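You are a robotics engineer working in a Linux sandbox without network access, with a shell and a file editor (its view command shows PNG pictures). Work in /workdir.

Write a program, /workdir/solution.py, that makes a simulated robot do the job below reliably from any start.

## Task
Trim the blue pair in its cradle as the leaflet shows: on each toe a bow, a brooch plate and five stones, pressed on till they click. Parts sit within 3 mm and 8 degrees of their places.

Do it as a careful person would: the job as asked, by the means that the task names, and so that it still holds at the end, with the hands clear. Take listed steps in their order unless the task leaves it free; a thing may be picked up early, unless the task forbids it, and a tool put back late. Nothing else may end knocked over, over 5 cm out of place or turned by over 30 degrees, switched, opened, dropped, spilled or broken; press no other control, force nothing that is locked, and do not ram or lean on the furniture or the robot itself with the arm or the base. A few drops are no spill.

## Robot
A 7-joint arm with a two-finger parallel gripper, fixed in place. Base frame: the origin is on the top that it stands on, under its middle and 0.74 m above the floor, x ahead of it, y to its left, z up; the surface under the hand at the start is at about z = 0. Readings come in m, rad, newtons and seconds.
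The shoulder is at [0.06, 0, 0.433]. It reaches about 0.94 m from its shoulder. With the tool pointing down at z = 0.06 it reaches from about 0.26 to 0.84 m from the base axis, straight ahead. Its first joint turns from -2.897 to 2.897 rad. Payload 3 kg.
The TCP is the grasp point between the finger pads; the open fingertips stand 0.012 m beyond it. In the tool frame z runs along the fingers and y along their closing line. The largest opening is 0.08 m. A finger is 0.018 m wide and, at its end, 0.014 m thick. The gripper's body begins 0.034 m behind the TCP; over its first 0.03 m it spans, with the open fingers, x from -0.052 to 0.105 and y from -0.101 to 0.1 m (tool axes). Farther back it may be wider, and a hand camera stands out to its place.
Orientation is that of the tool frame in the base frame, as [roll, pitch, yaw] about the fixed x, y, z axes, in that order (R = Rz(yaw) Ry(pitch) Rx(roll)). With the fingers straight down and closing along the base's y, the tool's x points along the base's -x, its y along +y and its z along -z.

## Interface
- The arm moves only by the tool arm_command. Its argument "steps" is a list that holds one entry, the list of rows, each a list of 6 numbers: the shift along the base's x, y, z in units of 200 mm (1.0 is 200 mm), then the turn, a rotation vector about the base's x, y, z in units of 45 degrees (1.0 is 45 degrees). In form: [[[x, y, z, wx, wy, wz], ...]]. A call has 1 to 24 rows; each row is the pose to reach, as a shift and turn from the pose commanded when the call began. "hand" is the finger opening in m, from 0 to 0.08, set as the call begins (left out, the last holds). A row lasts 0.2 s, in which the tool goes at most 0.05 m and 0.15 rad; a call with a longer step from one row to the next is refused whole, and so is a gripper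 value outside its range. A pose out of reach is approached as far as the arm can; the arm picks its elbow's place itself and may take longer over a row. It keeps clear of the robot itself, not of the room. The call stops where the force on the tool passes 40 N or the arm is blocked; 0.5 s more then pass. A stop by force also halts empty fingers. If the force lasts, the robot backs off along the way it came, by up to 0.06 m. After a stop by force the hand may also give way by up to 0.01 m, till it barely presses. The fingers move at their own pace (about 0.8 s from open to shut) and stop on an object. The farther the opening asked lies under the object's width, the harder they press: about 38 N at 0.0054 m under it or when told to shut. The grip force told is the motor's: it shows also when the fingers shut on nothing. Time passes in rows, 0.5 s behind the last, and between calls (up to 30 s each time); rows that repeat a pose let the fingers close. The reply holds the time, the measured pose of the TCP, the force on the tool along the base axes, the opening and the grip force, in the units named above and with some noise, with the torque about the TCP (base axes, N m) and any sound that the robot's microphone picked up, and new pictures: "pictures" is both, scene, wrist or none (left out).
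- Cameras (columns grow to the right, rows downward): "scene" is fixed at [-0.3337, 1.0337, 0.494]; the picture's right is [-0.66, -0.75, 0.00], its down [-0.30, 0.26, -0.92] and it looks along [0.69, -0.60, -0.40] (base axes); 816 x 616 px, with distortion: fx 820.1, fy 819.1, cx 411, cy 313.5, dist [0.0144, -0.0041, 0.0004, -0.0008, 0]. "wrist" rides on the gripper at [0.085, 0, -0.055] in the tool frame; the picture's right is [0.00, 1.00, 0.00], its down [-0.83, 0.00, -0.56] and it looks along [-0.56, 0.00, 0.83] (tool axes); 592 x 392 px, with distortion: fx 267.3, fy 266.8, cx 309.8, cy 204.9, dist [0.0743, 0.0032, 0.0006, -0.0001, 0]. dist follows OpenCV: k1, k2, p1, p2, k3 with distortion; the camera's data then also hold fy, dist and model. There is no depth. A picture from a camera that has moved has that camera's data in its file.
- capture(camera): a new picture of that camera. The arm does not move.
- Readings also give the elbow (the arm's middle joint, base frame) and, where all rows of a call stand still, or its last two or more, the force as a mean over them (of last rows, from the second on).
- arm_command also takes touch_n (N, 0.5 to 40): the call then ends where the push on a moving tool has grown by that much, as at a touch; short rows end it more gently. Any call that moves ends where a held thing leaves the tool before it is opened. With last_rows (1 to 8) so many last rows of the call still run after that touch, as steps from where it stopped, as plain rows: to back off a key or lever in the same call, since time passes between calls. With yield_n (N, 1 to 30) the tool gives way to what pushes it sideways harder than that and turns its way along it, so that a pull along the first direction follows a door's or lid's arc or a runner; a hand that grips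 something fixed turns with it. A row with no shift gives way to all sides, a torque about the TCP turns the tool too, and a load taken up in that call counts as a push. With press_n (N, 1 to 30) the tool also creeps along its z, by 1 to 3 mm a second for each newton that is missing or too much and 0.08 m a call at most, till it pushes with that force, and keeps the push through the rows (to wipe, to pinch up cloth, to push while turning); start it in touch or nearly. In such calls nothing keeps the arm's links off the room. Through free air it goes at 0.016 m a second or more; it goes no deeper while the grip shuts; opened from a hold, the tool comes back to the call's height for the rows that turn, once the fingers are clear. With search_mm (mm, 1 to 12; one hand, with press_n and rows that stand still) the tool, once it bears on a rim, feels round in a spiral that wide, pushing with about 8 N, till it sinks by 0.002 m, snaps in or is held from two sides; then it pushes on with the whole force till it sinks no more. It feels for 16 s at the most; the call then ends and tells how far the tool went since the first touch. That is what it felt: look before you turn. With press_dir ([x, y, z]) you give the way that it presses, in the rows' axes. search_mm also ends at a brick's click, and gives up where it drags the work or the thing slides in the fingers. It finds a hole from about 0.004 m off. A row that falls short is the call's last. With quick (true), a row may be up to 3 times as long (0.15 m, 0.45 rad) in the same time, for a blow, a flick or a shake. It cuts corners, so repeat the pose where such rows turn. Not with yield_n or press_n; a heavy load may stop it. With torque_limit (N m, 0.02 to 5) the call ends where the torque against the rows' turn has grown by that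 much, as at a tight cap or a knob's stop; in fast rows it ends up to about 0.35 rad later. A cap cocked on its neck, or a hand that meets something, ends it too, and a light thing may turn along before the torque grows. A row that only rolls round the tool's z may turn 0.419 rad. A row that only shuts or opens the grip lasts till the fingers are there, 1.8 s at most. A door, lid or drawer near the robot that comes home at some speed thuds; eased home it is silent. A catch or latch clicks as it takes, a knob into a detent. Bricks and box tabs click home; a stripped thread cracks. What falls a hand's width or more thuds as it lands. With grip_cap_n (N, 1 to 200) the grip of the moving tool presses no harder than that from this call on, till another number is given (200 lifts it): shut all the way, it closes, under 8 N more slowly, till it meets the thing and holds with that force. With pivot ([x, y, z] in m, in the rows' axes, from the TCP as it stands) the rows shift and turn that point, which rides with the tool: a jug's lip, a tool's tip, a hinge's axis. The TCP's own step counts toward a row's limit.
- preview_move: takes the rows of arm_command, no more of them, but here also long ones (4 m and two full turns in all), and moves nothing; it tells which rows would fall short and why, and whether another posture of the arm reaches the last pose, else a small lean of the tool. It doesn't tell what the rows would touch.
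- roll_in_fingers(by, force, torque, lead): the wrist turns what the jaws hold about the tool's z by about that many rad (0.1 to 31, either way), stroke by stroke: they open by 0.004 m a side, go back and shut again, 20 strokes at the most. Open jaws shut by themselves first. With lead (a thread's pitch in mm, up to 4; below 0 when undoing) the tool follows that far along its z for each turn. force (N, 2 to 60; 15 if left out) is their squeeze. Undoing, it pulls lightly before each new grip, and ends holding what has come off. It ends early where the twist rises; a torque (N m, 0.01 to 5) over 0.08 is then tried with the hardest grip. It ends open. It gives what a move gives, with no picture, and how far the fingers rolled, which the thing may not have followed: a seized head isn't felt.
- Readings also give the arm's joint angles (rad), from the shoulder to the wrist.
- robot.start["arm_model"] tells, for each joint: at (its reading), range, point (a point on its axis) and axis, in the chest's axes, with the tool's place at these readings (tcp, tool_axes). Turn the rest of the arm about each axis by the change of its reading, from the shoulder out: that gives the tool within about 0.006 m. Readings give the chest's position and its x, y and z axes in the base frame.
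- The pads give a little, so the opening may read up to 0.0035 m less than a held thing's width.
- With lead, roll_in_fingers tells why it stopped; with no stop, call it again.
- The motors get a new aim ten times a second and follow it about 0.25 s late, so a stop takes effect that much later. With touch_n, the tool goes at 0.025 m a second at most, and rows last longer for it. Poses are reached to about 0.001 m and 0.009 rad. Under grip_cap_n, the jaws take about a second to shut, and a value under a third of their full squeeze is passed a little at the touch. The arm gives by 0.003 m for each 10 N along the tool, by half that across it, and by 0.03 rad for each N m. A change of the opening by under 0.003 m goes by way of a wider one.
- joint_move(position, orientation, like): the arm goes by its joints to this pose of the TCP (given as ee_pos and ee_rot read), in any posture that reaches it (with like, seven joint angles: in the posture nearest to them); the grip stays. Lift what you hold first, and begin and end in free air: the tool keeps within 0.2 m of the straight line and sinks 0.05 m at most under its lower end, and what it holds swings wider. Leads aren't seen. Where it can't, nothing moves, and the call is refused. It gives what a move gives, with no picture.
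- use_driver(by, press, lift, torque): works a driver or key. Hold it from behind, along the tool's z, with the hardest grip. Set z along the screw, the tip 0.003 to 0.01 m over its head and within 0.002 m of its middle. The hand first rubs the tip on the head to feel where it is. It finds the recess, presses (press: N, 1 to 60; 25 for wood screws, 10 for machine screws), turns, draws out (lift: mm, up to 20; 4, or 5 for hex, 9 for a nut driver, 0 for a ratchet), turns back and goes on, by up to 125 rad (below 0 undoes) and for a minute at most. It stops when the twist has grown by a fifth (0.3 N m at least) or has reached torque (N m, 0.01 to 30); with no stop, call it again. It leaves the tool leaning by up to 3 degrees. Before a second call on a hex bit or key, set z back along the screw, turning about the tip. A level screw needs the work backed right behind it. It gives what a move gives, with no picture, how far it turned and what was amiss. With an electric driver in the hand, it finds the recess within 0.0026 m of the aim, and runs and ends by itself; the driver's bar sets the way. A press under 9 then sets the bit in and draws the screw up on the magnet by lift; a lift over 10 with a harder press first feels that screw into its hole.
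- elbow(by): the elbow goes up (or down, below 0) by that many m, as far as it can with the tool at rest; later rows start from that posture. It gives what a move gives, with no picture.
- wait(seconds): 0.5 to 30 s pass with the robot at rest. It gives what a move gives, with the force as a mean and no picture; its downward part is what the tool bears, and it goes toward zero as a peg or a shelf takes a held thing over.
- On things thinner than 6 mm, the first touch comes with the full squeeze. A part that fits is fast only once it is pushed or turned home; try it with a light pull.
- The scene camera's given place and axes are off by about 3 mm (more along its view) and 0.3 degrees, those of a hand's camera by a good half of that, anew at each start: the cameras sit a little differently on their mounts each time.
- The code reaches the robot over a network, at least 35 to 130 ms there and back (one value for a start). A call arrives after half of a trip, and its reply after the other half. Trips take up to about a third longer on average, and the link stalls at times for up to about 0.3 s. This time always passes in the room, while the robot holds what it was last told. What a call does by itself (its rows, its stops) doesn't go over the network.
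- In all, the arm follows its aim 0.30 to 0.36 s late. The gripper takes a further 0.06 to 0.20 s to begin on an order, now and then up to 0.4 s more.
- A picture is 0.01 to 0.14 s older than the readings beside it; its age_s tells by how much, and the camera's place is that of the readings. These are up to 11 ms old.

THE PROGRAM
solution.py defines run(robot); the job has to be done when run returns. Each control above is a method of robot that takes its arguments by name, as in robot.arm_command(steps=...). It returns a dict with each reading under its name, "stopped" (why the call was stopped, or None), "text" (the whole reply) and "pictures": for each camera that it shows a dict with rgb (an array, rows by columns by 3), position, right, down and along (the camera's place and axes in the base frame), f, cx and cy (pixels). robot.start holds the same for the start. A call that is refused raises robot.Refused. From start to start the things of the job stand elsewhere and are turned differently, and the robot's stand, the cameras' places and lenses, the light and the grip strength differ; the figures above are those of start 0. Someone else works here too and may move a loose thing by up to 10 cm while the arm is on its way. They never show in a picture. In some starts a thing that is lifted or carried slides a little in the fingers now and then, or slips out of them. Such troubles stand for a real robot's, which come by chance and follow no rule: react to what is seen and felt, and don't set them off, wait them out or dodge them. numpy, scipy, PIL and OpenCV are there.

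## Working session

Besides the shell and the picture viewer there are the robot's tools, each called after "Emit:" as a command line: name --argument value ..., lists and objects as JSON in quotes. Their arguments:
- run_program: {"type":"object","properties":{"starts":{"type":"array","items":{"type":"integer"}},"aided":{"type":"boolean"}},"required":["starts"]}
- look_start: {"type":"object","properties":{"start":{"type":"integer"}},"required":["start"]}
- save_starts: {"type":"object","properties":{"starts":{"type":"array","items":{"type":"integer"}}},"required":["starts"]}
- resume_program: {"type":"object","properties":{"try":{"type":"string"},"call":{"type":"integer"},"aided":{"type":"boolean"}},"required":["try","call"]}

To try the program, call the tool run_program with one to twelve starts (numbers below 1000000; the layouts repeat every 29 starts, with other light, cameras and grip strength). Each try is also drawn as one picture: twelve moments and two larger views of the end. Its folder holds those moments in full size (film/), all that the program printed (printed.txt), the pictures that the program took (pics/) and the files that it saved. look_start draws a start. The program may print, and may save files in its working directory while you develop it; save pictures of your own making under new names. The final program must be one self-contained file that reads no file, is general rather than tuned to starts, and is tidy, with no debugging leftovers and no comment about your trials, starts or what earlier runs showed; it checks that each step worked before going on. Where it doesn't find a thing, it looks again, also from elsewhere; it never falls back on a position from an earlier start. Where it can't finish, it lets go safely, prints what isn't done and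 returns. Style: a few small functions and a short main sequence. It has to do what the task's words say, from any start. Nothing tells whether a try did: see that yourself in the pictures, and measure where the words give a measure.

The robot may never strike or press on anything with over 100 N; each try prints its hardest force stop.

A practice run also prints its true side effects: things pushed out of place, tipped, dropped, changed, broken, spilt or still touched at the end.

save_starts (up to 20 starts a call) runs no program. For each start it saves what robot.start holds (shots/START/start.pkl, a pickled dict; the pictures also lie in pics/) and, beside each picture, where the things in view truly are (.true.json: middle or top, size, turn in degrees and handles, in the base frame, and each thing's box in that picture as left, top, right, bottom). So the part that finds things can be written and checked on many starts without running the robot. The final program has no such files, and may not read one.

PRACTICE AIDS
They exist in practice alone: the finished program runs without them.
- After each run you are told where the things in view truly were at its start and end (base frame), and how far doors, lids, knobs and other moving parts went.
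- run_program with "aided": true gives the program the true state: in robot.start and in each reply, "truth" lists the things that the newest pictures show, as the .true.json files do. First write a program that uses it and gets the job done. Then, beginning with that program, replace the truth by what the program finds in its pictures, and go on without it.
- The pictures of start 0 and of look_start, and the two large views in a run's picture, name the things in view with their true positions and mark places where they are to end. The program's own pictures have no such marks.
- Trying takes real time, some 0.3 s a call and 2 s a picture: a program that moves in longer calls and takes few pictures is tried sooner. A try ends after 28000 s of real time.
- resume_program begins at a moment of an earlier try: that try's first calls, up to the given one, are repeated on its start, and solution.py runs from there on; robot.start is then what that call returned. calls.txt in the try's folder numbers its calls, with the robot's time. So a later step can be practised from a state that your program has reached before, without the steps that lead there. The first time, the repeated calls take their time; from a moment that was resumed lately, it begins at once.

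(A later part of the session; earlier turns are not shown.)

View /workdir/v/g0.png

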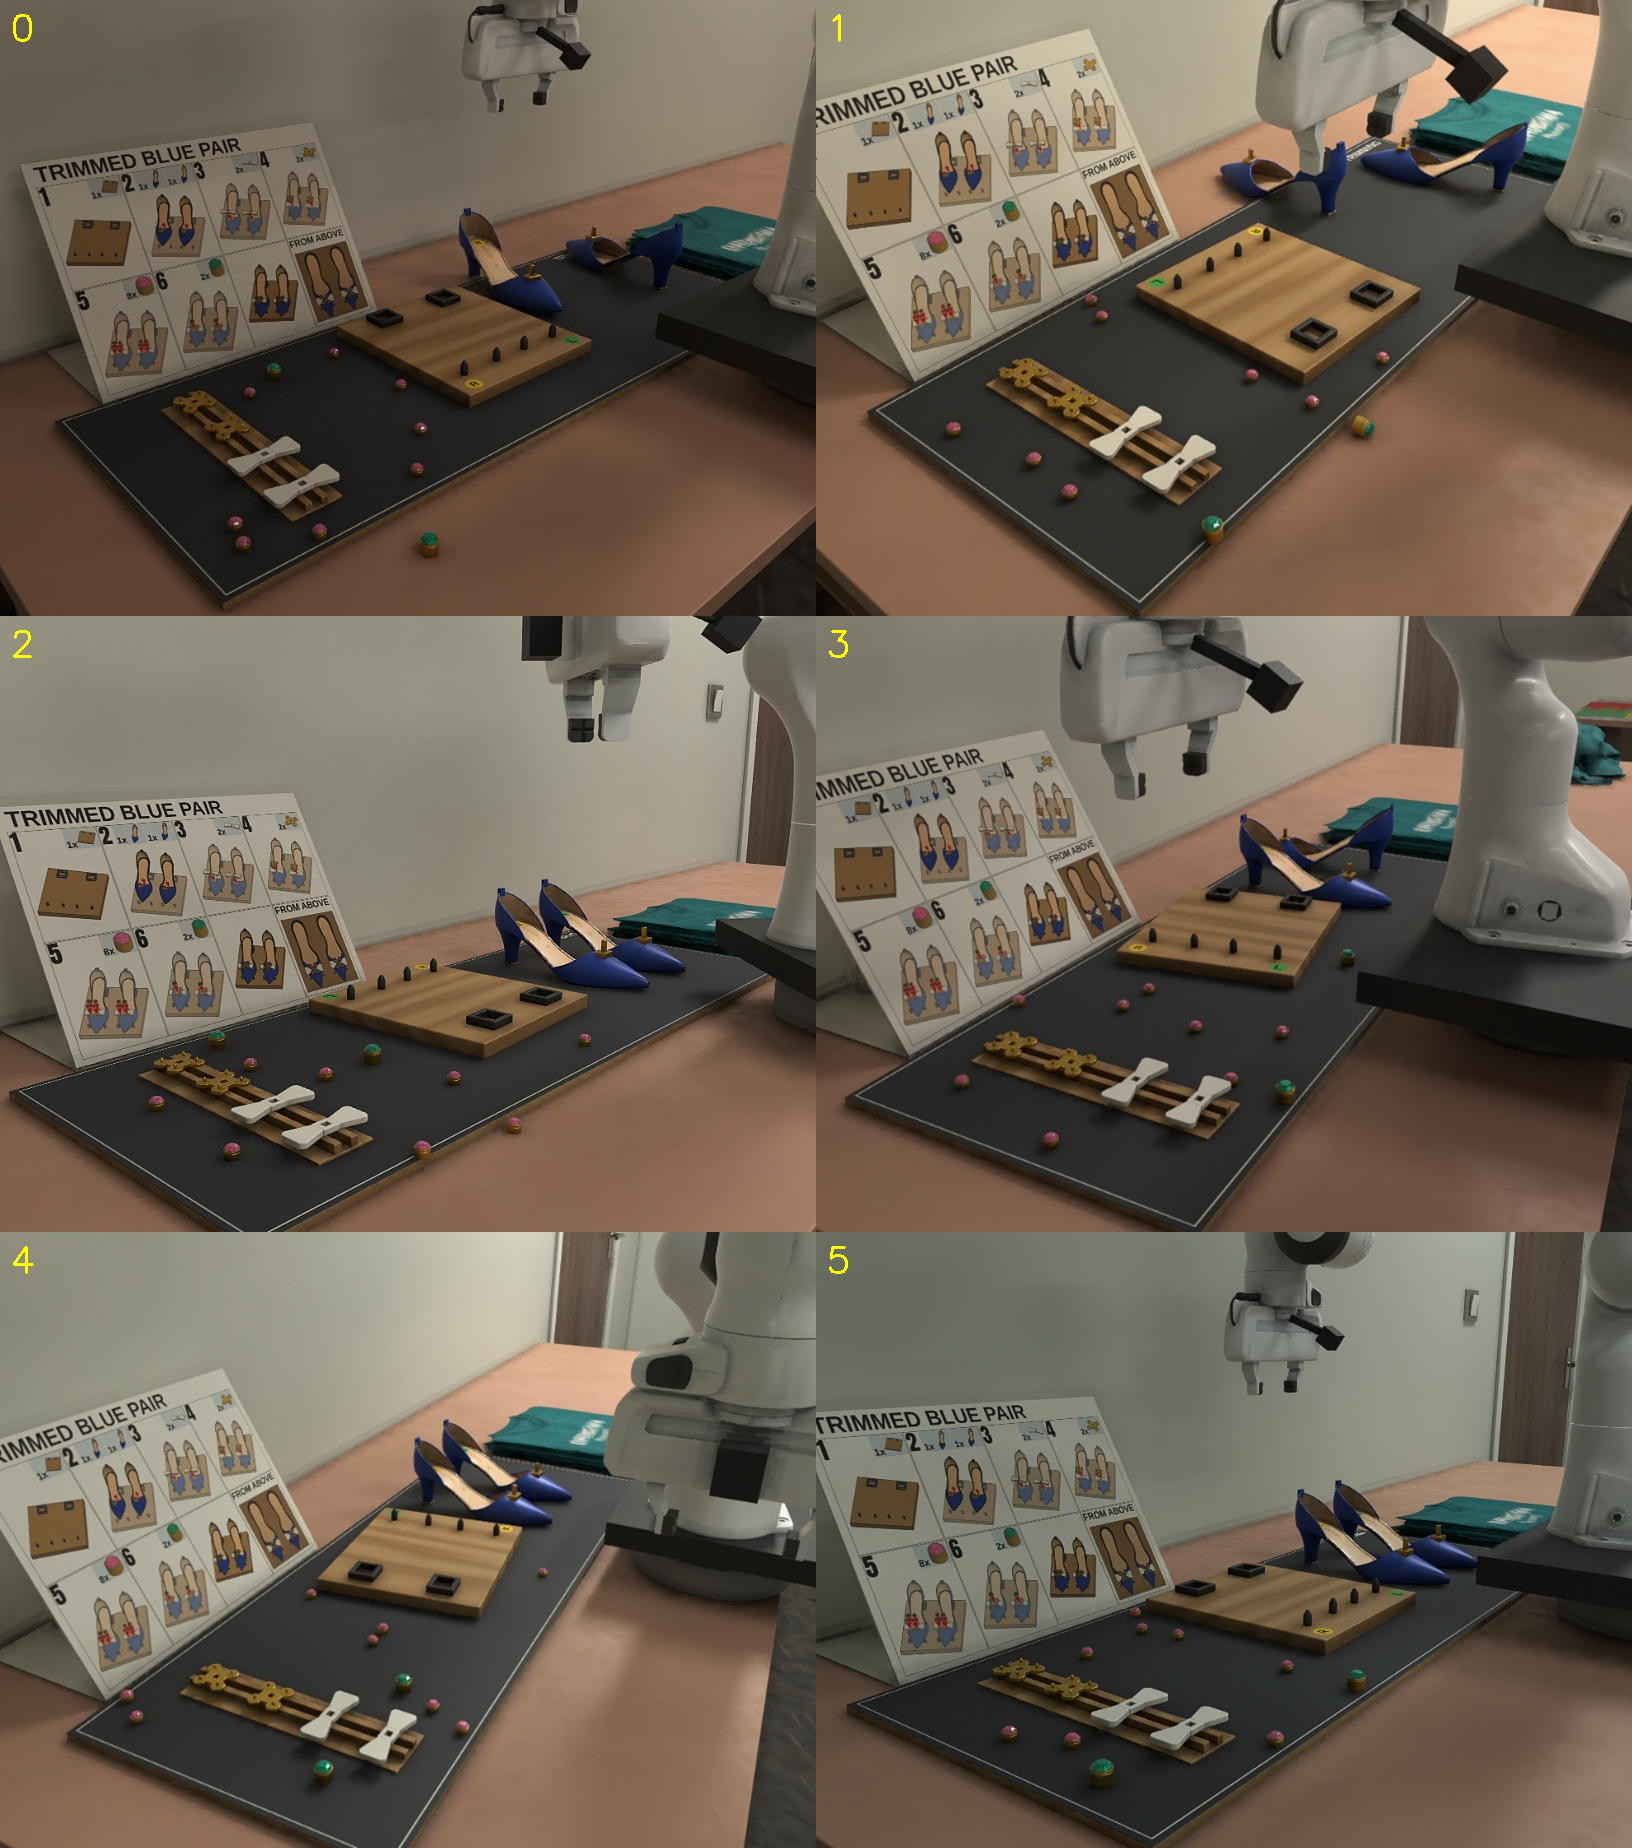

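```bash
cd /workdir; python3 -c "
import cv2,pickle,numpy as np,json
ims=[]
for i in range(6,30):
    if i>28: ims.append(np.zeros((330,660,3),np.uint8)); continue
    im=cv2.imread(f'shots/{i}/pics/000_scene.png')[208:]
    im=cv2.resize(cv2.convertScaleAbs(im,alpha=1.5),(660,330),interpolation=cv2.INTER_AREA)
    cv2.putText(im,str(i),(10,30),0,1,(0,255,255),2)
    ims.append(im)
for g in range(2):
    a=ims[g*12:g*12+12]
    cv2.imwrite(f'v/g{g}.png',np.vstack([np.hstack(a[k*3:k*3+3]) for k in range(4)]))
for i in range(29):
    T=json.load(open(f'shots/{i}/pics/000_scene.true.json'))['things']
    print(i,[(t['name'][0],round(float(np.hypot(*t['centre'][:2])),2),t['centre'][2],t['tilt']) for t in T if 'stone' in t['name'] and (t['tilt'] or t['foot_top_z'][0]!=0.009 or np.hypot(*t['centre'][:2])>0.8 or np.hypot(*t['centre'][:2])<0.3)])
"
```

```text
0 []
1 [('p', 0.8, 0.015, 0), ('g', 0.44, 0.009, 90)]
2 [('p', 0.84, 0.015, 0), ('p', 0.56, 0.006, 0)]
3 []
4 [('p', 0.83, 0.015, 0), ('p', 0.82, 0.015, 0), ('p', 0.26, 0.015, 0)]
5 []
6 [('p', 0.82, 0.015, 0)]
7 []
8 [('p', 0.48, 0.006, 0)]
9 []
10 [('p', 0.56, 0.006, 0)]
11 [('p', 0.37, 0.006, 0)]
12 [('p', 0.39, 0.006, 0), ('p', 0.82, 0.015, 0)]
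13 [('p', 0.46, 0.007, 90), ('p', 0.81, 0.015, 0), ('p', 0.29, 0.015, 0)]
14 []
15 [('p', 0.49, 0.006, 0), ('p', 0.56, 0.006, 0)]
16 [('p', 0.5, 0.006, 0)]
17 [('p', 0.82, 0.015, 0)]
18 [('p', 0.8, 0.015, 0), ('p', 0.8, 0.015, 0)]
19 [('p', 0.59, 0.006, 0)]
20 [('p', 0.58, 0.006, 0)]
21 [('p', 0.49, 0.006, 0)]
22 [('g', 0.29, 0.018, 0)]
23 [('p', 0.81, 0.015, 0)]
24 [('p', 0.3, 0.015, 0)]
25 [('p', 0.45, 0.006, 90), ('g', 0.29, 0.018, 0)]
26 [('p', 0.89, 0.015, 0), ('p', 0.55, 0.006, 0)]
27 [('g', 0.39, 0.009, 0)]
28 [('g', 0.66, 0.009, 0), ('p', 0.84, 0.015, 0)]
```

View /workdir/v/g0.png

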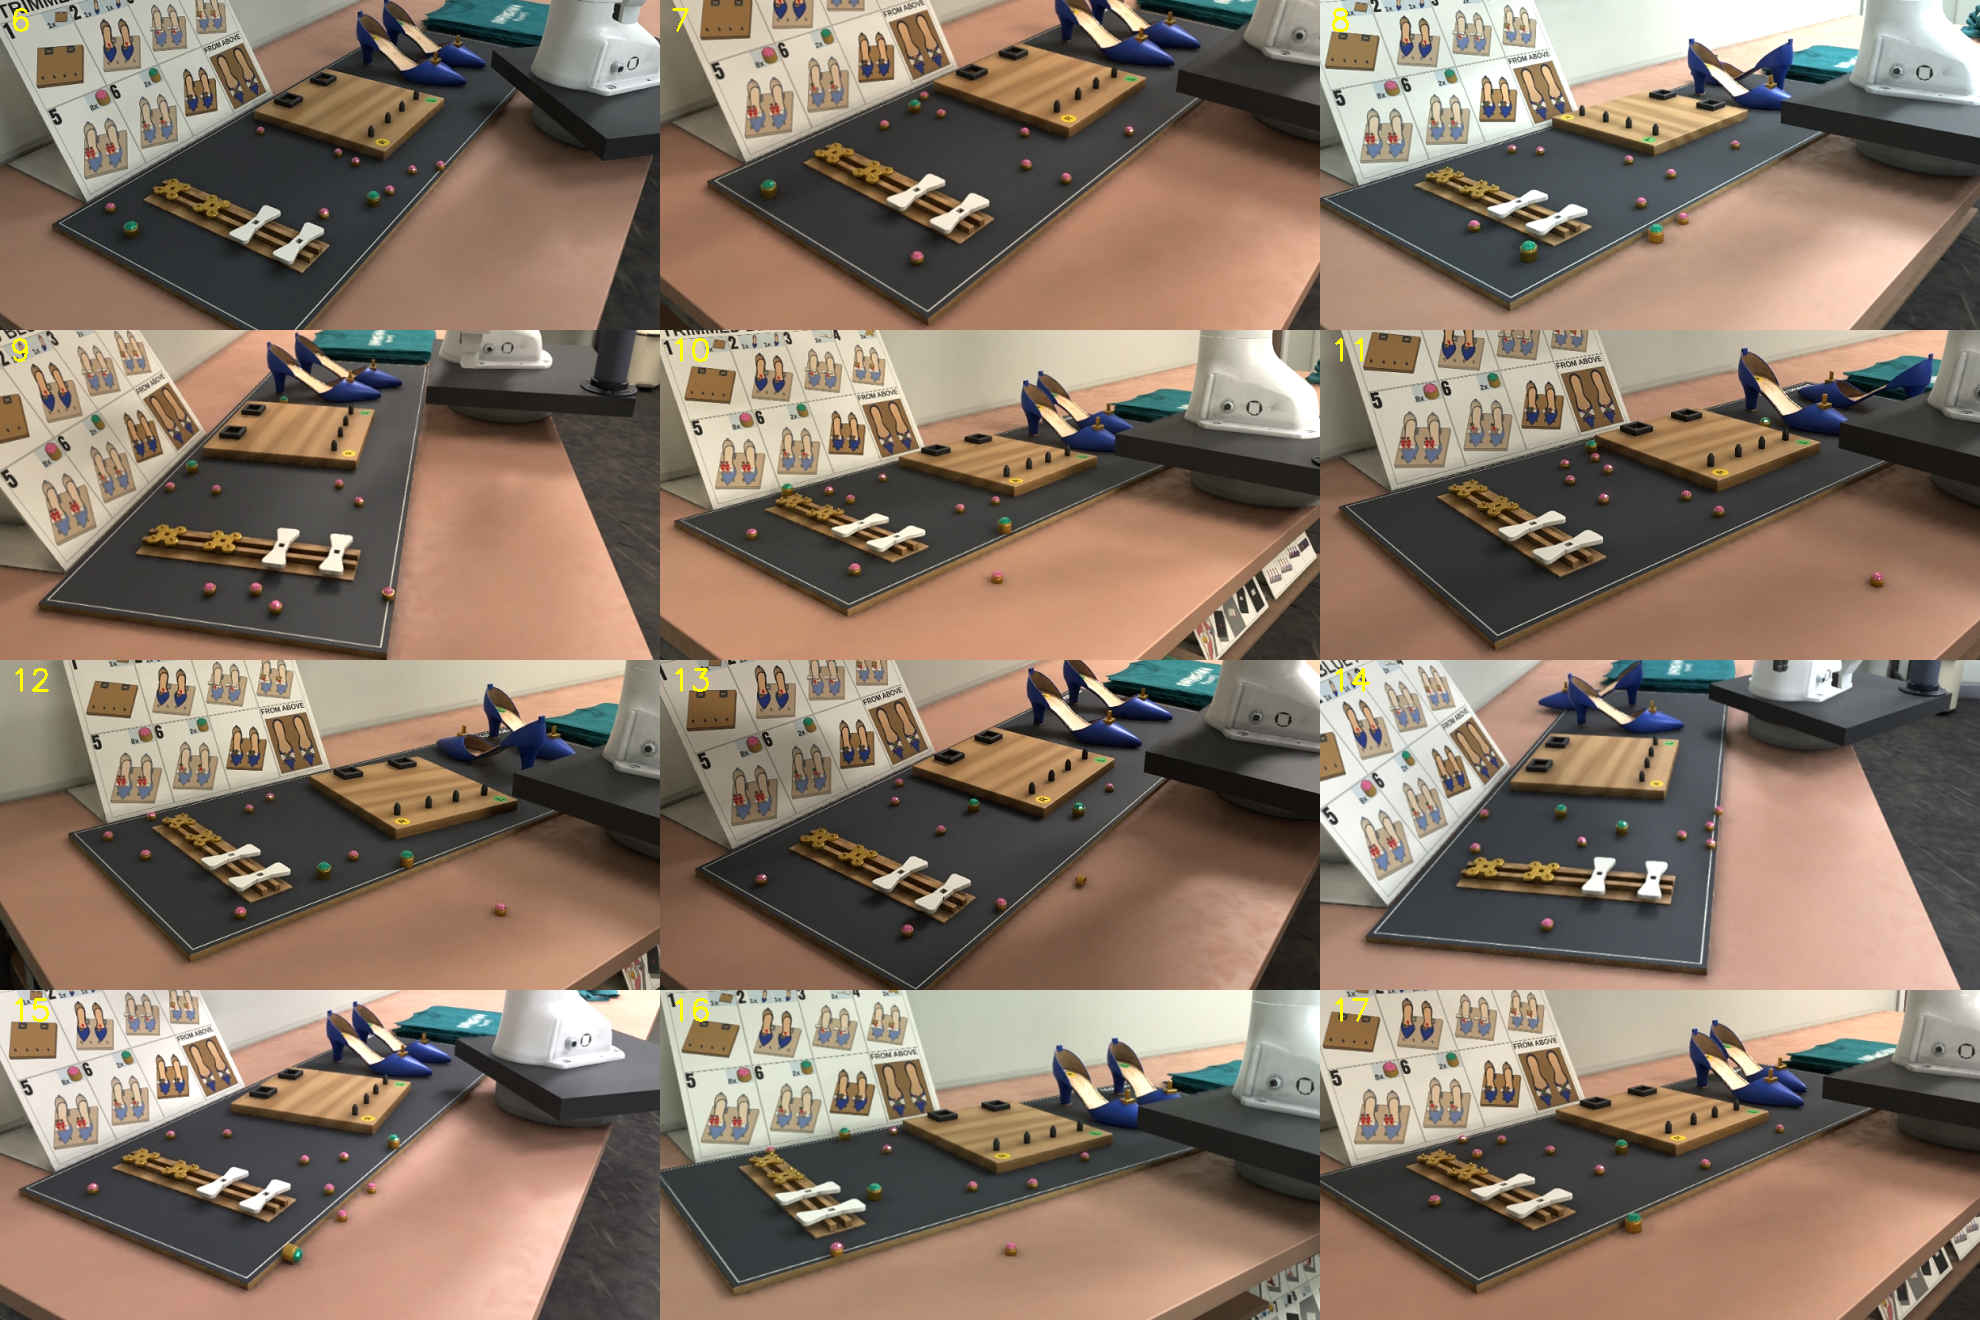

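View /workdir/v/g1.png

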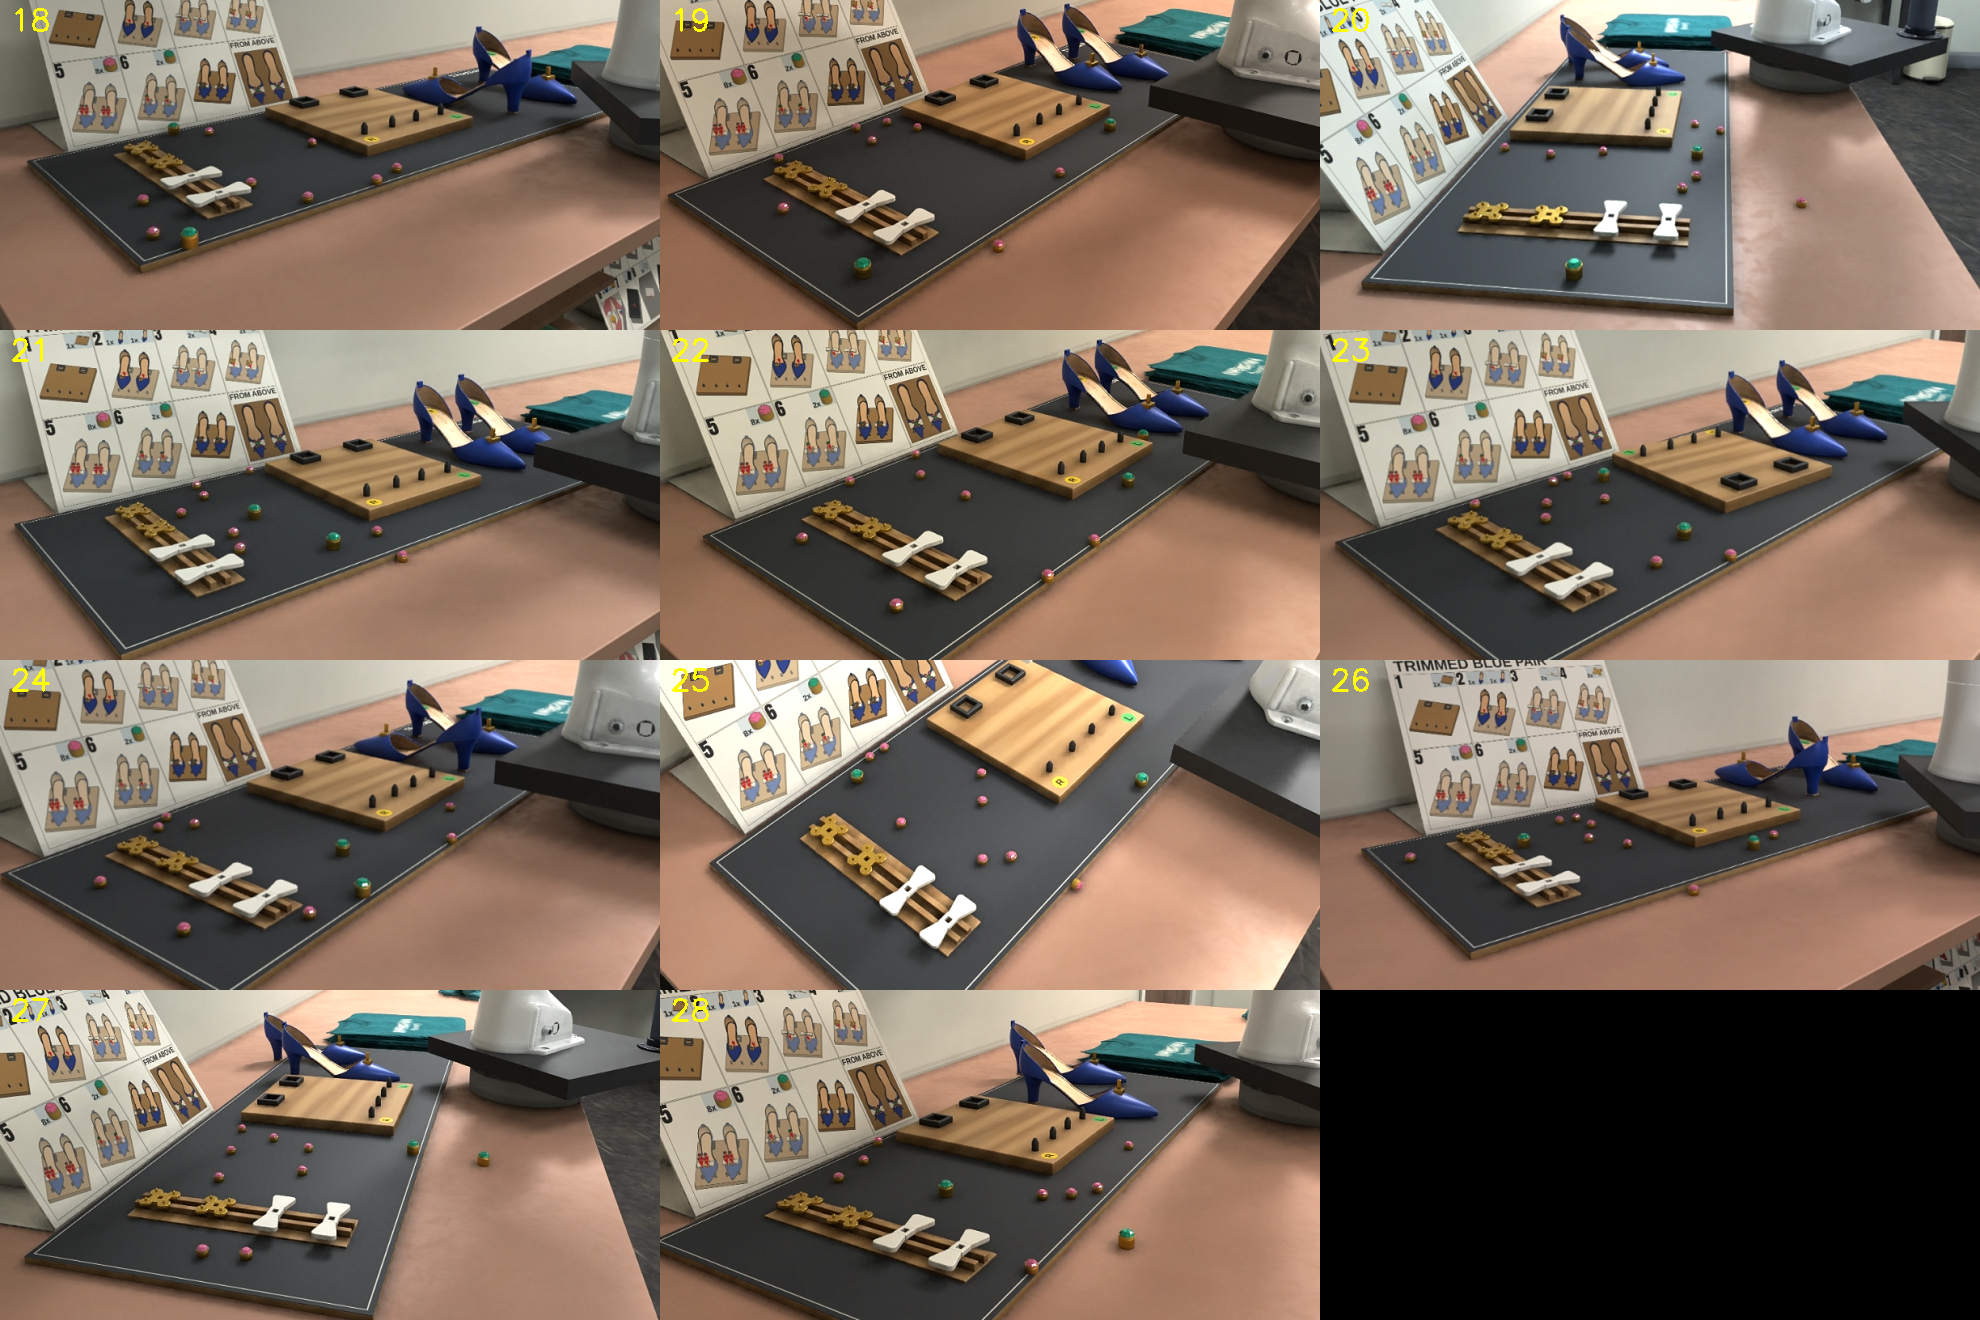

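```bash
cd /workdir; mkdir -p dev; cat > dev/base.py <<'EOF'
import os, pickle, numpy as np, cv2
from scipy.spatial.transform import Rotation as Rot
np.set_printoptions(precision=4, suppress=True, linewidth=200)
DOWN = np.diag([-1.0, 1.0, -1.0])
def rz(a): return Rot.from_euler('z', a).as_matrix()
def tool(yaw, lean=0.0):
    return rz(yaw) @ Rot.from_euler('y', lean).as_matrix() @ DOWN
class Arm:
    def __init__(s, robot):
        s.robot = robot; s.r = robot.start; s.log = []
    @property
    def p(s): return np.array(s.r['ee_pos'])
    @property
    def R(s): return Rot.from_euler('xyz', s.r['ee_rot']).as_matrix()
    def cmd(s, rows, **kw):
        s.r = s.robot.arm_command(steps=[[list(map(float, r)) for r in rows]], **kw)
        if s.r['stopped']: print('STOPPED', s.r['stopped'])
        return s.r
    def go(s, p, R=None, step=0.04, hold=0, **kw):
        R = s.R if R is None else R
        for _ in range(4):
            d = np.array(p) - s.p; w = Rot.from_matrix(R @ s.R.T).as_rotvec()
            n = max(1, int(np.ceil(max(np.linalg.norm(d) / step, np.linalg.norm(w) / 0.14))))
            m = min(n, 24 - hold)
            rows = [np.r_[d / 0.2, w / (np.pi / 4)] * (i + 1) / n for i in range(m)]
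            rows += [rows[-1]] * hold
            s.cmd(rows, **kw)
            if m == n or s.r['stopped']: break
        return s.r
    def snap(s, name, cam='wrist'):
        r = s.robot.capture(camera=cam)
        s.log.append((name, r))
        return r
    def show(s, tag=''):
        r = s.r
        print(tag, 't', r['t'], r['ee_pos'], r['ee_rot'], 'F', r['wrist_force'], 'T', r['wrist_torque'], 'g', r['grip_width'], r['grip_force'], [l for l in r['text'].split('\n') if l.split(':')[0] not in ('t','ee_pos','ee_rot','wrist_force','wrist_torque','grip_width','grip_force','joint angles','elbow','chest position','chest axes')])
    def save(s): pickle.dump(s.log, open('log.pkl', 'wb'))
EOF
cat > dev/e1.py <<'EOF'
def run(robot):
    a = Arm(robot)
    print(os.getcwd(), os.path.exists('/workdir/dev'), [m for m in dir(robot) if not m.startswith('_')])
    print(robot.start.get('truth'))
    def view(name, tgt, dist, yaw, lean=0.0, up=0.22):
        R = tool(yaw, lean)
        p = np.array(tgt) - R @ np.array([0.0, 0, dist])
        a.go([a.p[0], a.p[1], max(a.p[2], up)])
        a.go([p[0], p[1], max(up, p[2])], R)
        a.go(p, R, hold=2); a.show(name)
        a.go(p, R, hold=2); a.show(name)
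        r = a.snap(name)
        return r
    r = view('cradle', [0.42, 0.22, 0.027], 0.15, 0)
    print(r['text']); print(r.keys()); print(r.get('truth'))
    view('cradle2', [0.375, 0.22, 0.027], 0.15, np.pi/2)
    view('shoes', [0.40, -0.05, 0.03], 0.2, 0)
    view('post0', [0.315, 0.0, 0.06], 0.04, 0)
    view('post90', [0.315, 0.0, 0.06], 0.04, np.pi/2)
    view('post-90', [0.315, 0.0, 0.06], 0.04, -np.pi/2)
    view('bow', [0.298, 0.58, 0.027], 0.025, 0)
    view('bow90', [0.298, 0.58, 0.027], 0.025, np.pi/2)
    view('plate', [0.373, 0.58, 0.027], 0.025, 0)
    view('plate90', [0.373, 0.58, 0.027], 0.025, np.pi/2)
    for t in robot.start['truth']:
        if 'stone' in t['name'] and t['centre'][0] < 0.35 and 0.4 < np.hypot(*t['centre'][:2]) < 0.6:
            view('stone', t['centre'], 0.03, np.pi/4); break
    a.save()
EOF
cat dev/base.py dev/e1.py > solution.py
```

```text
(no output)
```

Emit:
run_program --starts '[7]' --aided true

```text
start 7: the program ran to its end; ended at 86 s after 55 calls; force stops 0; side effects: none; picture: runs/003_start7/film.png
truly, at the start (base frame, m): shoe cradle middle [0.375, 0.22, 0.027], turned -90.0 degrees; blue left shoe middle [0.369, -0.115, 0.063], turned 90.0 degrees; blue right shoe middle [0.368, 0.0, 0.063], turned 90.0 degrees; white bow middle [0.23, 0.58, 0.024], turned -90.0 degrees; gold brooch plate middle [0.373, 0.58, 0.025], turned -90.0 degrees; white bow middle [0.298, 0.58, 0.024], turned -90.0 degrees; gold brooch plate middle [0.447, 0.58, 0.025], turned -90.0 degrees; pink stone middle [0.244, 0.436, 0.015], turned 21.0 degrees; pink stone middle [0.186, 0.432, 0.015], turned -121.0 degrees; pink stone middle [0.468, 0.474, 0.015], turned 28.0 degrees; pink stone middle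 [0.43, 0.396, 0.015], turned 67.0 degrees; green centre stone middle [0.473, 0.408, 0.018], turned -95.0 degrees; pink stone middle [0.494, 0.366, 0.015], turned -116.0 degrees; pink stone middle [0.186, 0.27, 0.015], turned -10.0 degrees; pink stone middle [0.298, 0.366, 0.015], turned -128.0 degrees; pink stone middle [0.22, 0.658, 0.015], turned 112.0 degrees
truly, at the end (base frame, m): shoe cradle middle [0.375, 0.22, 0.027], turned -90.0 degrees; blue left shoe middle [0.369, -0.115, 0.063], turned 90.0 degrees; blue right shoe middle [0.368, 0.0, 0.063], turned 90.0 degrees; white bow middle [0.23, 0.58, 0.024], turned -90.0 degrees; gold brooch plate middle [0.373, 0.58, 0.025], turned -90.0 degrees; white bow middle [0.298, 0.58, 0.024], turned -90.0 degrees; gold brooch plate middle [0.447, 0.58, 0.025], turned -90.0 degrees; pink stone middle [0.244, 0.436, 0.015], turned 21.0 degrees; pink stone middle [0.186, 0.432, 0.015], turned -121.0 degrees; pink stone middle [0.468, 0.474, 0.015], turned 28.0 degrees; pink stone middle [0.43, 0.396, 0.015], turned 67.0 degrees; green centre stone middle [0.473, 0.408, 0.018], turned -95.0 degrees; pink stone middle [0.494, 0.366, 0.015], turned -116.0 degrees; pink stone middle [0.186, 0.27, 0.015], turned -10.0 degrees; pink stone middle [0.298, 0.366, 0.015], turned -128.0 degrees; pink stone middle [0.22, 0.658, 0.015], turned 112.0 degrees
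ow a turn about the tool's z of: [5.585, 0.0]"]
post-90 t 43.5 [0.3205, 0.0001, 0.2058] [3.138, 0.007, -0.325] F [0.8, -0.4, 0.1] T [0.0, 0.03, -0.06] g 0.0799 0.0 ['out of reach, approached as far as the arm can: row 1 (row 1: joint 4, 7 at its end (1 is at the shoulder); short by 0.006 m and 0.105 rad)', "joints allow a turn about the tool's z of: [5.76, 0.0]"]
bow t 51.3 [0.297, 0.5783, 0.0521] [-3.14, 0.0, 3.137] F [-0.1, 1.0, -0.3] T [0.01, -0.02, 0.0] g 0.0799 0.2 ['mean force: [-0.04, 0.46, -0.4]', "joints allow a turn about the tool's z of: [1.571, -4.189]"]
bow t 52.7 [0.2994, 0.5805, 0.0522] [3.14, 0.005, -3.14] F [0.5, -0.7, -0.2] T [-0.01, -0.01, -0.01] g 0.0799 0.1 ['mean force: [0.09, 0.43, 0.16]', "joints allow a turn about the tool's z of: [1.571, -4.189]"]
bow90 t 59.9 [0.2979, 0.5791, 0.0535] [-3.14, -0.002, -1.574] F [-0.1, -0.4, 0.2] T [0.0, -0.01, 0.01] g 0.0799 0.0 ['mean force: [0.18, 0.43, -0.53]', "joints allow a turn about the tool's z of: [3.142, -2.967]"]
bow90 t 61.2 [0.2981, 0.5804, 0.0516] [-3.14, -0.002, -1.565] F [-0.1, 0.3, -1.5] T [-0.01, -0.03, -0.02] g 0.0799 0.0 ['mean force: [-0.11, -0.25, -0.22]', "joints allow a turn about the tool's z of: [3.142, -2.793]"]
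plate t 68.5 [0.3761, 0.5778, 0.0524] [3.138, 0.002, 3.14] F [-0.3, -0.9, 0.3] T [-0.05, -0.02, -0.01] g 0.0799 0.0 ['mean force: [-0.03, 0.65, -0.6]', "joints allow a turn about the tool's z of: [1.571, -4.189]"]
plate t 69.8 [0.3726, 0.5813, 0.0523] [-3.14, -0.005, -3.134] F [0.8, 0.5, 0.5] T [0.03, 0.03, -0.01] g 0.0799 0.0 ['mean force: [0.09, 0.13, -0.08]', "joints allow a turn about the tool's z of: [1.571, -4.189]"]
plate90 t 77.0 [0.3721, 0.5807, 0.0518] [-3.14, 0.002, -1.576] F [-0.3, -0.5, -0.5] T [0.04, -0.03, -0.02] g 0.0799 0.0 ['mean force: [0.0, 0.25, -0.48]', "joints allow a turn about the tool's z of: [3.142, -2.618]"]
plate90 t 78.4 [0.3736, 0.5807, 0.0522] [-3.14, 0.002, -1.567] F [-0.3, -0.2, 0.0] T [0.04, 0.03, 0.04] g 0.0799 0.0 ['mean force: [-0.09, 0.13, 0.06]', "joints allow a turn about the tool's z of: [3.142, -2.618]"]
stone t 84.8 [0.242, 0.4352, 0.0456] [3.141, 0.002, -2.356] F [0.0, -0.9, 0.0] T [0.01, 0.01, -0.02] g 0.0799 0.0 ['mean force: [0.09, 0.23, -0.43]', "joints allow a turn about the tool's z of: [2.618, -3.316]"]
stone t 86.2 [0.2441, 0.4361, 0.0452] [3.141, 0.002, -2.356] F [-0.4, -0.9, 0.1] T [0.03, 0.0, 0.02] g 0.0799 0.1 ['mean force: [0.04, -0.08, 0.22]', "joints allow a turn about the tool's z of: [2.618, -3.316]"]
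```

```bash
cd /workdir; ls runs runs/003_start7 runs/003_start7/pics | head -50; head -c 300 runs/003_start7/printed.txt; echo; cut -c1-330 runs/003_start7/printed.txt | sed -n 3,40p; head -20 runs/003_start7/calls.txt
```

```text
runs:
003_start7

runs/003_start7:
calls.txt
film
film.png
log.pkl
pics
printed.txt
solution.py

runs/003_start7/pics:
000_scene.json
000_scene.png
000_wrist.json
000_wrist.png
006_wrist.json
006_wrist.png
012_wrist.json
012_wrist.png
018_wrist.json
018_wrist.png
024_wrist.json
024_wrist.png
031_wrist.json
031_wrist.png
037_wrist.json
037_wrist.png
043_wrist.json
043_wrist.png
049_wrist.json
049_wrist.png
056_wrist.json
056_wrist.png
062_wrist.json
062_wrist.png
069_wrist.json
069_wrist.png
/workdir/runs/003_start7 True ['Refused', 'start']
[{'name': 'shoe cradle', 'centre': [0.375, 0.22, 0.027], 'size': [0.23, 0.26, 0.036], 'yaw': -90.0, 'tilt': 0, 'foot_top_z': [0.009, 0.045]}, {'name': 'blue left shoe', 'centre': [0.369, -0.115, 0.063], 'size': [0.076, 0.247, 0.108], 'yaw': 90.0, 't
cradle t 4.1 [0.42, 0.2203, 0.1754] [-3.142, 0.0, -3.141] F [0.1, 0.3, 0.4] T [-0.01, -0.01, -0.01] g 0.0799 0.1 ['mean force: [0.19, 0.13, -0.06]', "joints allow a turn about the tool's z of: [2.269, -5.061]"]
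cradle t 5.5 [0.4205, 0.2199, 0.1772] [-3.142, 0.0, -3.141] F [1.2, -0.7, -0.2] T [-0.01, 0.03, -0.02] g 0.0799 0.1 ['mean force: [0.29, -0.11, -0.15]', "joints allow a turn about the tool's z of: [2.269, -5.061]"]
taken
dict_keys(['stopped', 'text', 'taken', 'truth', 'pictures'])
[{'name': 'shoe cradle', 'centre': [0.375, 0.22, 0.027], 'size': [0.23, 0.26, 0.036], 'yaw': -90.0, 'tilt': 0, 'foot_top_z': [0.009, 0.045]}, {'name': 'blue left shoe', 'centre': [0.369, -0.115, 0.063], 'size': [0.076, 0.247, 0.108], 'yaw': 90.0, 'tilt': 0, 'foot_top_z': [0.009, 0.117]}, {'name': 'blue right shoe', 'centre': [0.
cradle2 t 11.5 [0.3742, 0.2193, 0.1763] [3.141, 0.001, -1.569] F [-0.4, -0.5, -0.6] T [-0.03, -0.01, -0.03] g 0.0799 0.1 ['mean force: [0.44, 0.49, -0.29]', "joints allow a turn about the tool's z of: [3.84, -3.491]"]
cradle2 t 12.8 [0.3749, 0.22, 0.1774] [3.141, 0.001, -1.569] F [0.4, 0.7, 0.3] T [0.0, 0.02, -0.01] g 0.0799 0.0 ['mean force: [0.18, -0.15, -0.13]', "joints allow a turn about the tool's z of: [3.84, -3.491]"]
shoes t 18.6 [0.4007, -0.0497, 0.23] [-3.138, -0.002, 3.137] F [-0.2, 0.5, 0.4] T [0.03, -0.04, -0.01] g 0.0799 0.0 ['mean force: [0.06, 0.18, 0.12]', "joints allow a turn about the tool's z of: [2.269, -4.189]"]
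shoes t 20.0 [0.4001, -0.0505, 0.2299] [3.14, 0.005, -3.138] F [-0.2, 0.0, 0.1] T [0.01, 0.02, -0.01] g 0.0799 0.1 ['mean force: [0.05, -0.23, 0.07]', "joints allow a turn about the tool's z of: [2.269, -4.189]"]
post0 t 27.2 [0.3143, -0.0015, 0.1006] [-3.138, 0.0, -3.14] F [0.6, 0.4, 0.0] T [0.03, -0.01, -0.01] g 0.0799 0.2 ['mean force: [0.29, 0.18, -0.94]', "joints allow a turn about the tool's z of: [3.316, -2.793]"]
post0 t 28.6 [0.3152, 0.0008, 0.0996] [3.138, -0.005, 3.135] F [0.6, 0.0, -1.1] T [-0.03, 0.0, -0.04] g 0.0799 0.1 ['mean force: [0.15, 0.2, 0.15]', "joints allow a turn about the tool's z of: [3.316, -2.793]"]
post90 t 35.6 [0.3119, 0.0011, 0.1012] [-3.14, 0.003, -1.569] F [0.0, 0.2, 0.1] T [0.0, 0.02, -0.02] g 0.0799 0.0 ['mean force: [0.27, -0.19, -1.34]', "joints allow a turn about the tool's z of: [4.887, -1.222]"]
post90 t 37.0 [0.316, 0.0001, 0.0989] [-3.14, 0.003, -1.567] F [-0.3, -0.3, 1.2] T [0.02, 0.0, -0.02] g 0.0799 0.1 ['mean force: [0.22, -0.05, 0.14]', "joints allow a turn about the tool's z of: [4.887, -1.222]"]
post-90 t 42.5 [0.3196, -0.0006, 0.2078] [3.138, 0.007, -0.351] F [0.0, 0.0, 0.5] T [0.01, -0.02, -0.01] g 0.0799 0.0 ['out of reach, approached as far as the arm can: row 1 (row 1: joint 4, 7 at its end (1 is at the shoulder); short by 0.004 m and 0.07 rad)', "joints allow a turn about the tool's z of: [5.585, 0.0]"]
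post-90 t 43.5 [0.3205, 0.0001, 0.2058] [3.138, 0.007, -0.325] F [0.8, -0.4, 0.1] T [0.0, 0.03, -0.06] g 0.0799 0.0 ['out of reach, approached as far as the arm can: row 1 (row 1: joint 4, 7 at its end (1 is at the shoulder); short by 0.006 m and 0.105 rad)', "joints allow a turn about the tool's z of: [5.76, 0.0]"]
bow t 51.3 [0.297, 0.5783, 0.0521] [-3.14, 0.0, 3.137] F [-0.1, 1.0, -0.3] T [0.01, -0.02, 0.0] g 0.0799 0.2 ['mean force: [-0.04, 0.46, -0.4]', "joints allow a turn about the tool's z of: [1.571, -4.189]"]
bow t 52.7 [0.2994, 0.5805, 0.0522] [3.14, 0.005, -3.14] F [0.5, -0.7, -0.2] T [-0.01, -0.01, -0.01] g 0.0799 0.1 ['mean force: [0.09, 0.43, 0.16]', "joints allow a turn about the tool's z of: [1.571, -4.189]"]
bow90 t 59.9 [0.2979, 0.5791, 0.0535] [-3.14, -0.002, -1.574] F [-0.1, -0.4, 0.2] T [0.0, -0.01, 0.01] g 0.0799 0.0 ['mean force: [0.18, 0.43, -0.53]', "joints allow a turn about the tool's z of: [3.142, -2.967]"]
bow90 t 61.2 [0.2981, 0.5804, 0.0516] [-3.14, -0.002, -1.565] F [-0.1, 0.3, -1.5] T [-0.01, -0.03, -0.02] g 0.0799 0.0 ['mean force: [-0.11, -0.25, -0.22]', "joints allow a turn about the tool's z of: [3.142, -2.793]"]
plate t 68.5 [0.3761, 0.5778, 0.0524] [3.138, 0.002, 3.14] F [-0.3, -0.9, 0.3] T [-0.05, -0.02, -0.01] g 0.0799 0.0 ['mean force: [-0.03, 0.65, -0.6]', "joints allow a turn about the tool's z of: [1.571, -4.189]"]
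plate t 69.8 [0.3726, 0.5813, 0.0523] [-3.14, -0.005, -3.134] F [0.8, 0.5, 0.5] T [0.03, 0.03, -0.01] g 0.0799 0.0 ['mean force: [0.09, 0.13, -0.08]', "joints allow a turn about the tool's z of: [1.571, -4.189]"]
plate90 t 77.0 [0.3721, 0.5807, 0.0518] [-3.14, 0.002, -1.576] F [-0.3, -0.5, -0.5] T [0.04, -0.03, -0.02] g 0.0799 0.0 ['mean force: [0.0, 0.25, -0.48]', "joints allow a turn about the tool's z of: [3.142, -2.618]"]
plate90 t 78.4 [0.3736, 0.5807, 0.0522] [-3.14, 0.002, -1.567] F [-0.3, -0.2, 0.0] T [0.04, 0.03, 0.04] g 0.0799 0.0 ['mean force: [-0.09, 0.13, 0.06]', "joints allow a turn about the tool's z of: [3.142, -2.618]"]
stone t 84.8 [0.242, 0.4352, 0.0456] [3.141, 0.002, -2.356] F [0.0, -0.9, 0.0] T [0.01, 0.01, -0.02] g 0.0799 0.0 ['mean force: [0.09, 0.23, -0.43]', "joints allow a turn about the tool's z of: [2.618, -3.316]"]
stone t 86.2 [0.2441, 0.4361, 0.0452] [3.141, 0.002, -2.356] F [-0.4, -0.9, 0.1] T [0.03, 0.0, 0.02] g 0.0799 0.1 ['mean force: [0.04, -0.08, 0.22]', "joints allow a turn about the tool's z of: [2.618, -3.316]"]
1 1.0 s arm_command
2 2.5 s arm_command
3 4.1 s arm_command
4 5.5 s arm_command
5 5.5 s capture
6 6.7 s arm_command
7 9.9 s arm_command
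8 11.5 s arm_command
9 12.8 s arm_command
10 12.9 s capture
11 14.1 s arm_command
12 17.3 s arm_command
13 18.6 s arm_command
14 20.0 s arm_command
15 20.1 s capture
16 21.1 s arm_command
17 25.3 s arm_command
18 27.2 s arm_command
19 28.6 s arm_command
20 28.7 s capture
```

View /workdir/runs/003_start7/film.png

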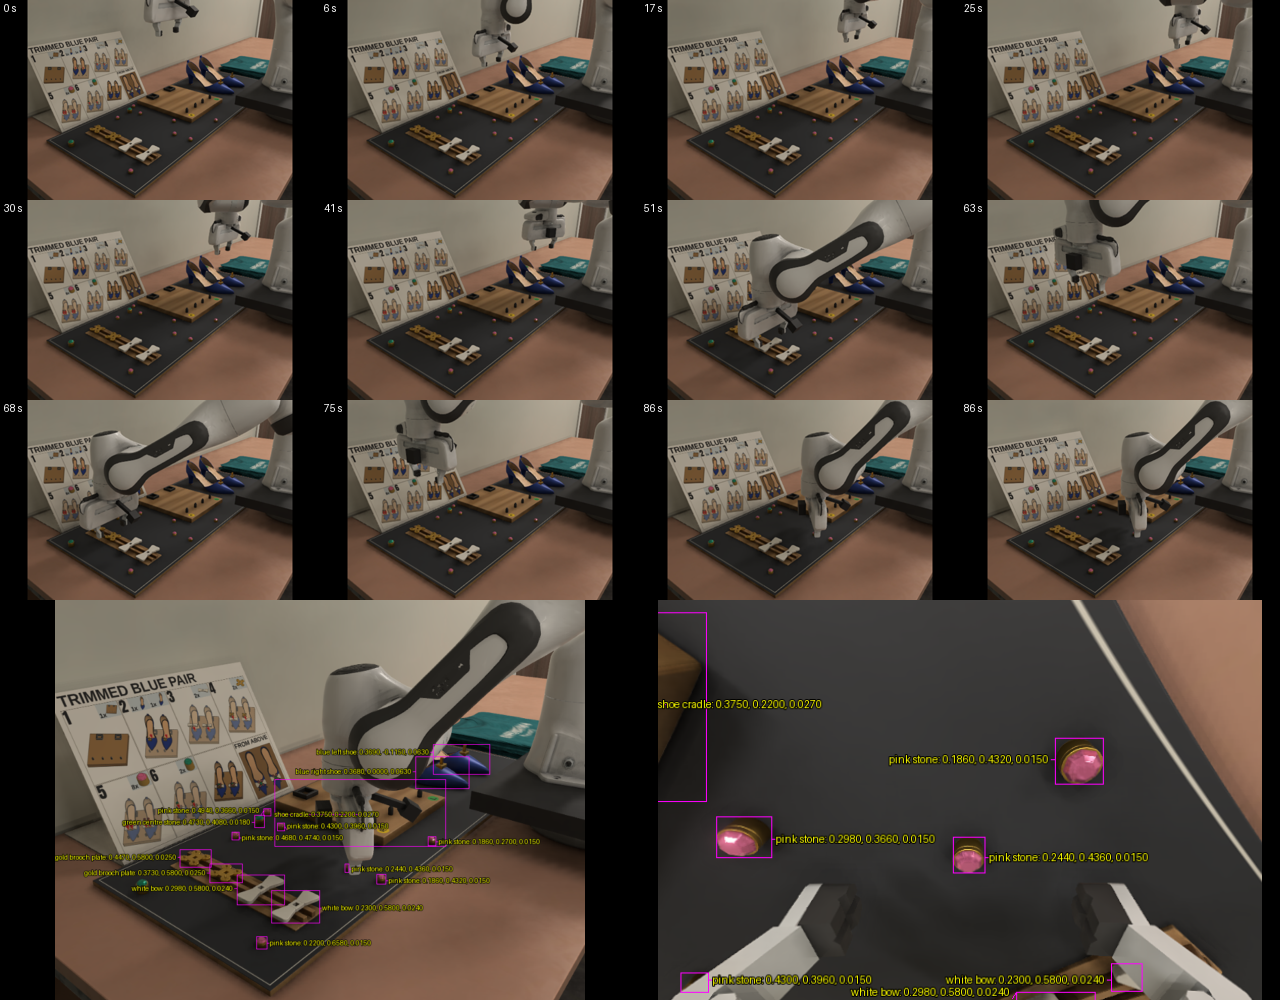

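```bash
cd /workdir; cat > dev/sheet.py <<'EOF'
import sys,pickle,cv2,numpy as np
def load(run):
    return pickle.load(open(run+'/log.pkl','rb'))
def sheet(ims,cols,out,names=None):
    h=max(i.shape[0] for i in ims); w=max(i.shape[1] for i in ims)
    rows=(len(ims)+cols-1)//cols
    S=np.zeros((rows*h,cols*w,3),np.uint8)
    for k,i in enumerate(ims):
        i=np.ascontiguousarray(i)
        if names: cv2.putText(i,str(names[k]),(4,16),0,0.55,(255,255,0),1)
        S[k//cols*h:k//cols*h+i.shape[0],k%cols*w:k%cols*w+i.shape[1]]=i
    cv2.imwrite(out,S[...,::-1])
def up(im,f): return cv2.resize(im,None,fx=f,fy=f,interpolation=cv2.INTER_CUBIC)
EOF
python3 -c "
import sys; sys.path.insert(0,'dev')
from sheet import *
L=load('runs/003_start7')
sel=[0,1,2,3,4,6,7,8,9]
sheet([L[i][1]['pictures']['wrist']['rgb'] for i in sel],3,'v/a.png',[L[i][0] for i in sel])
"
```

```text
(no output)
```

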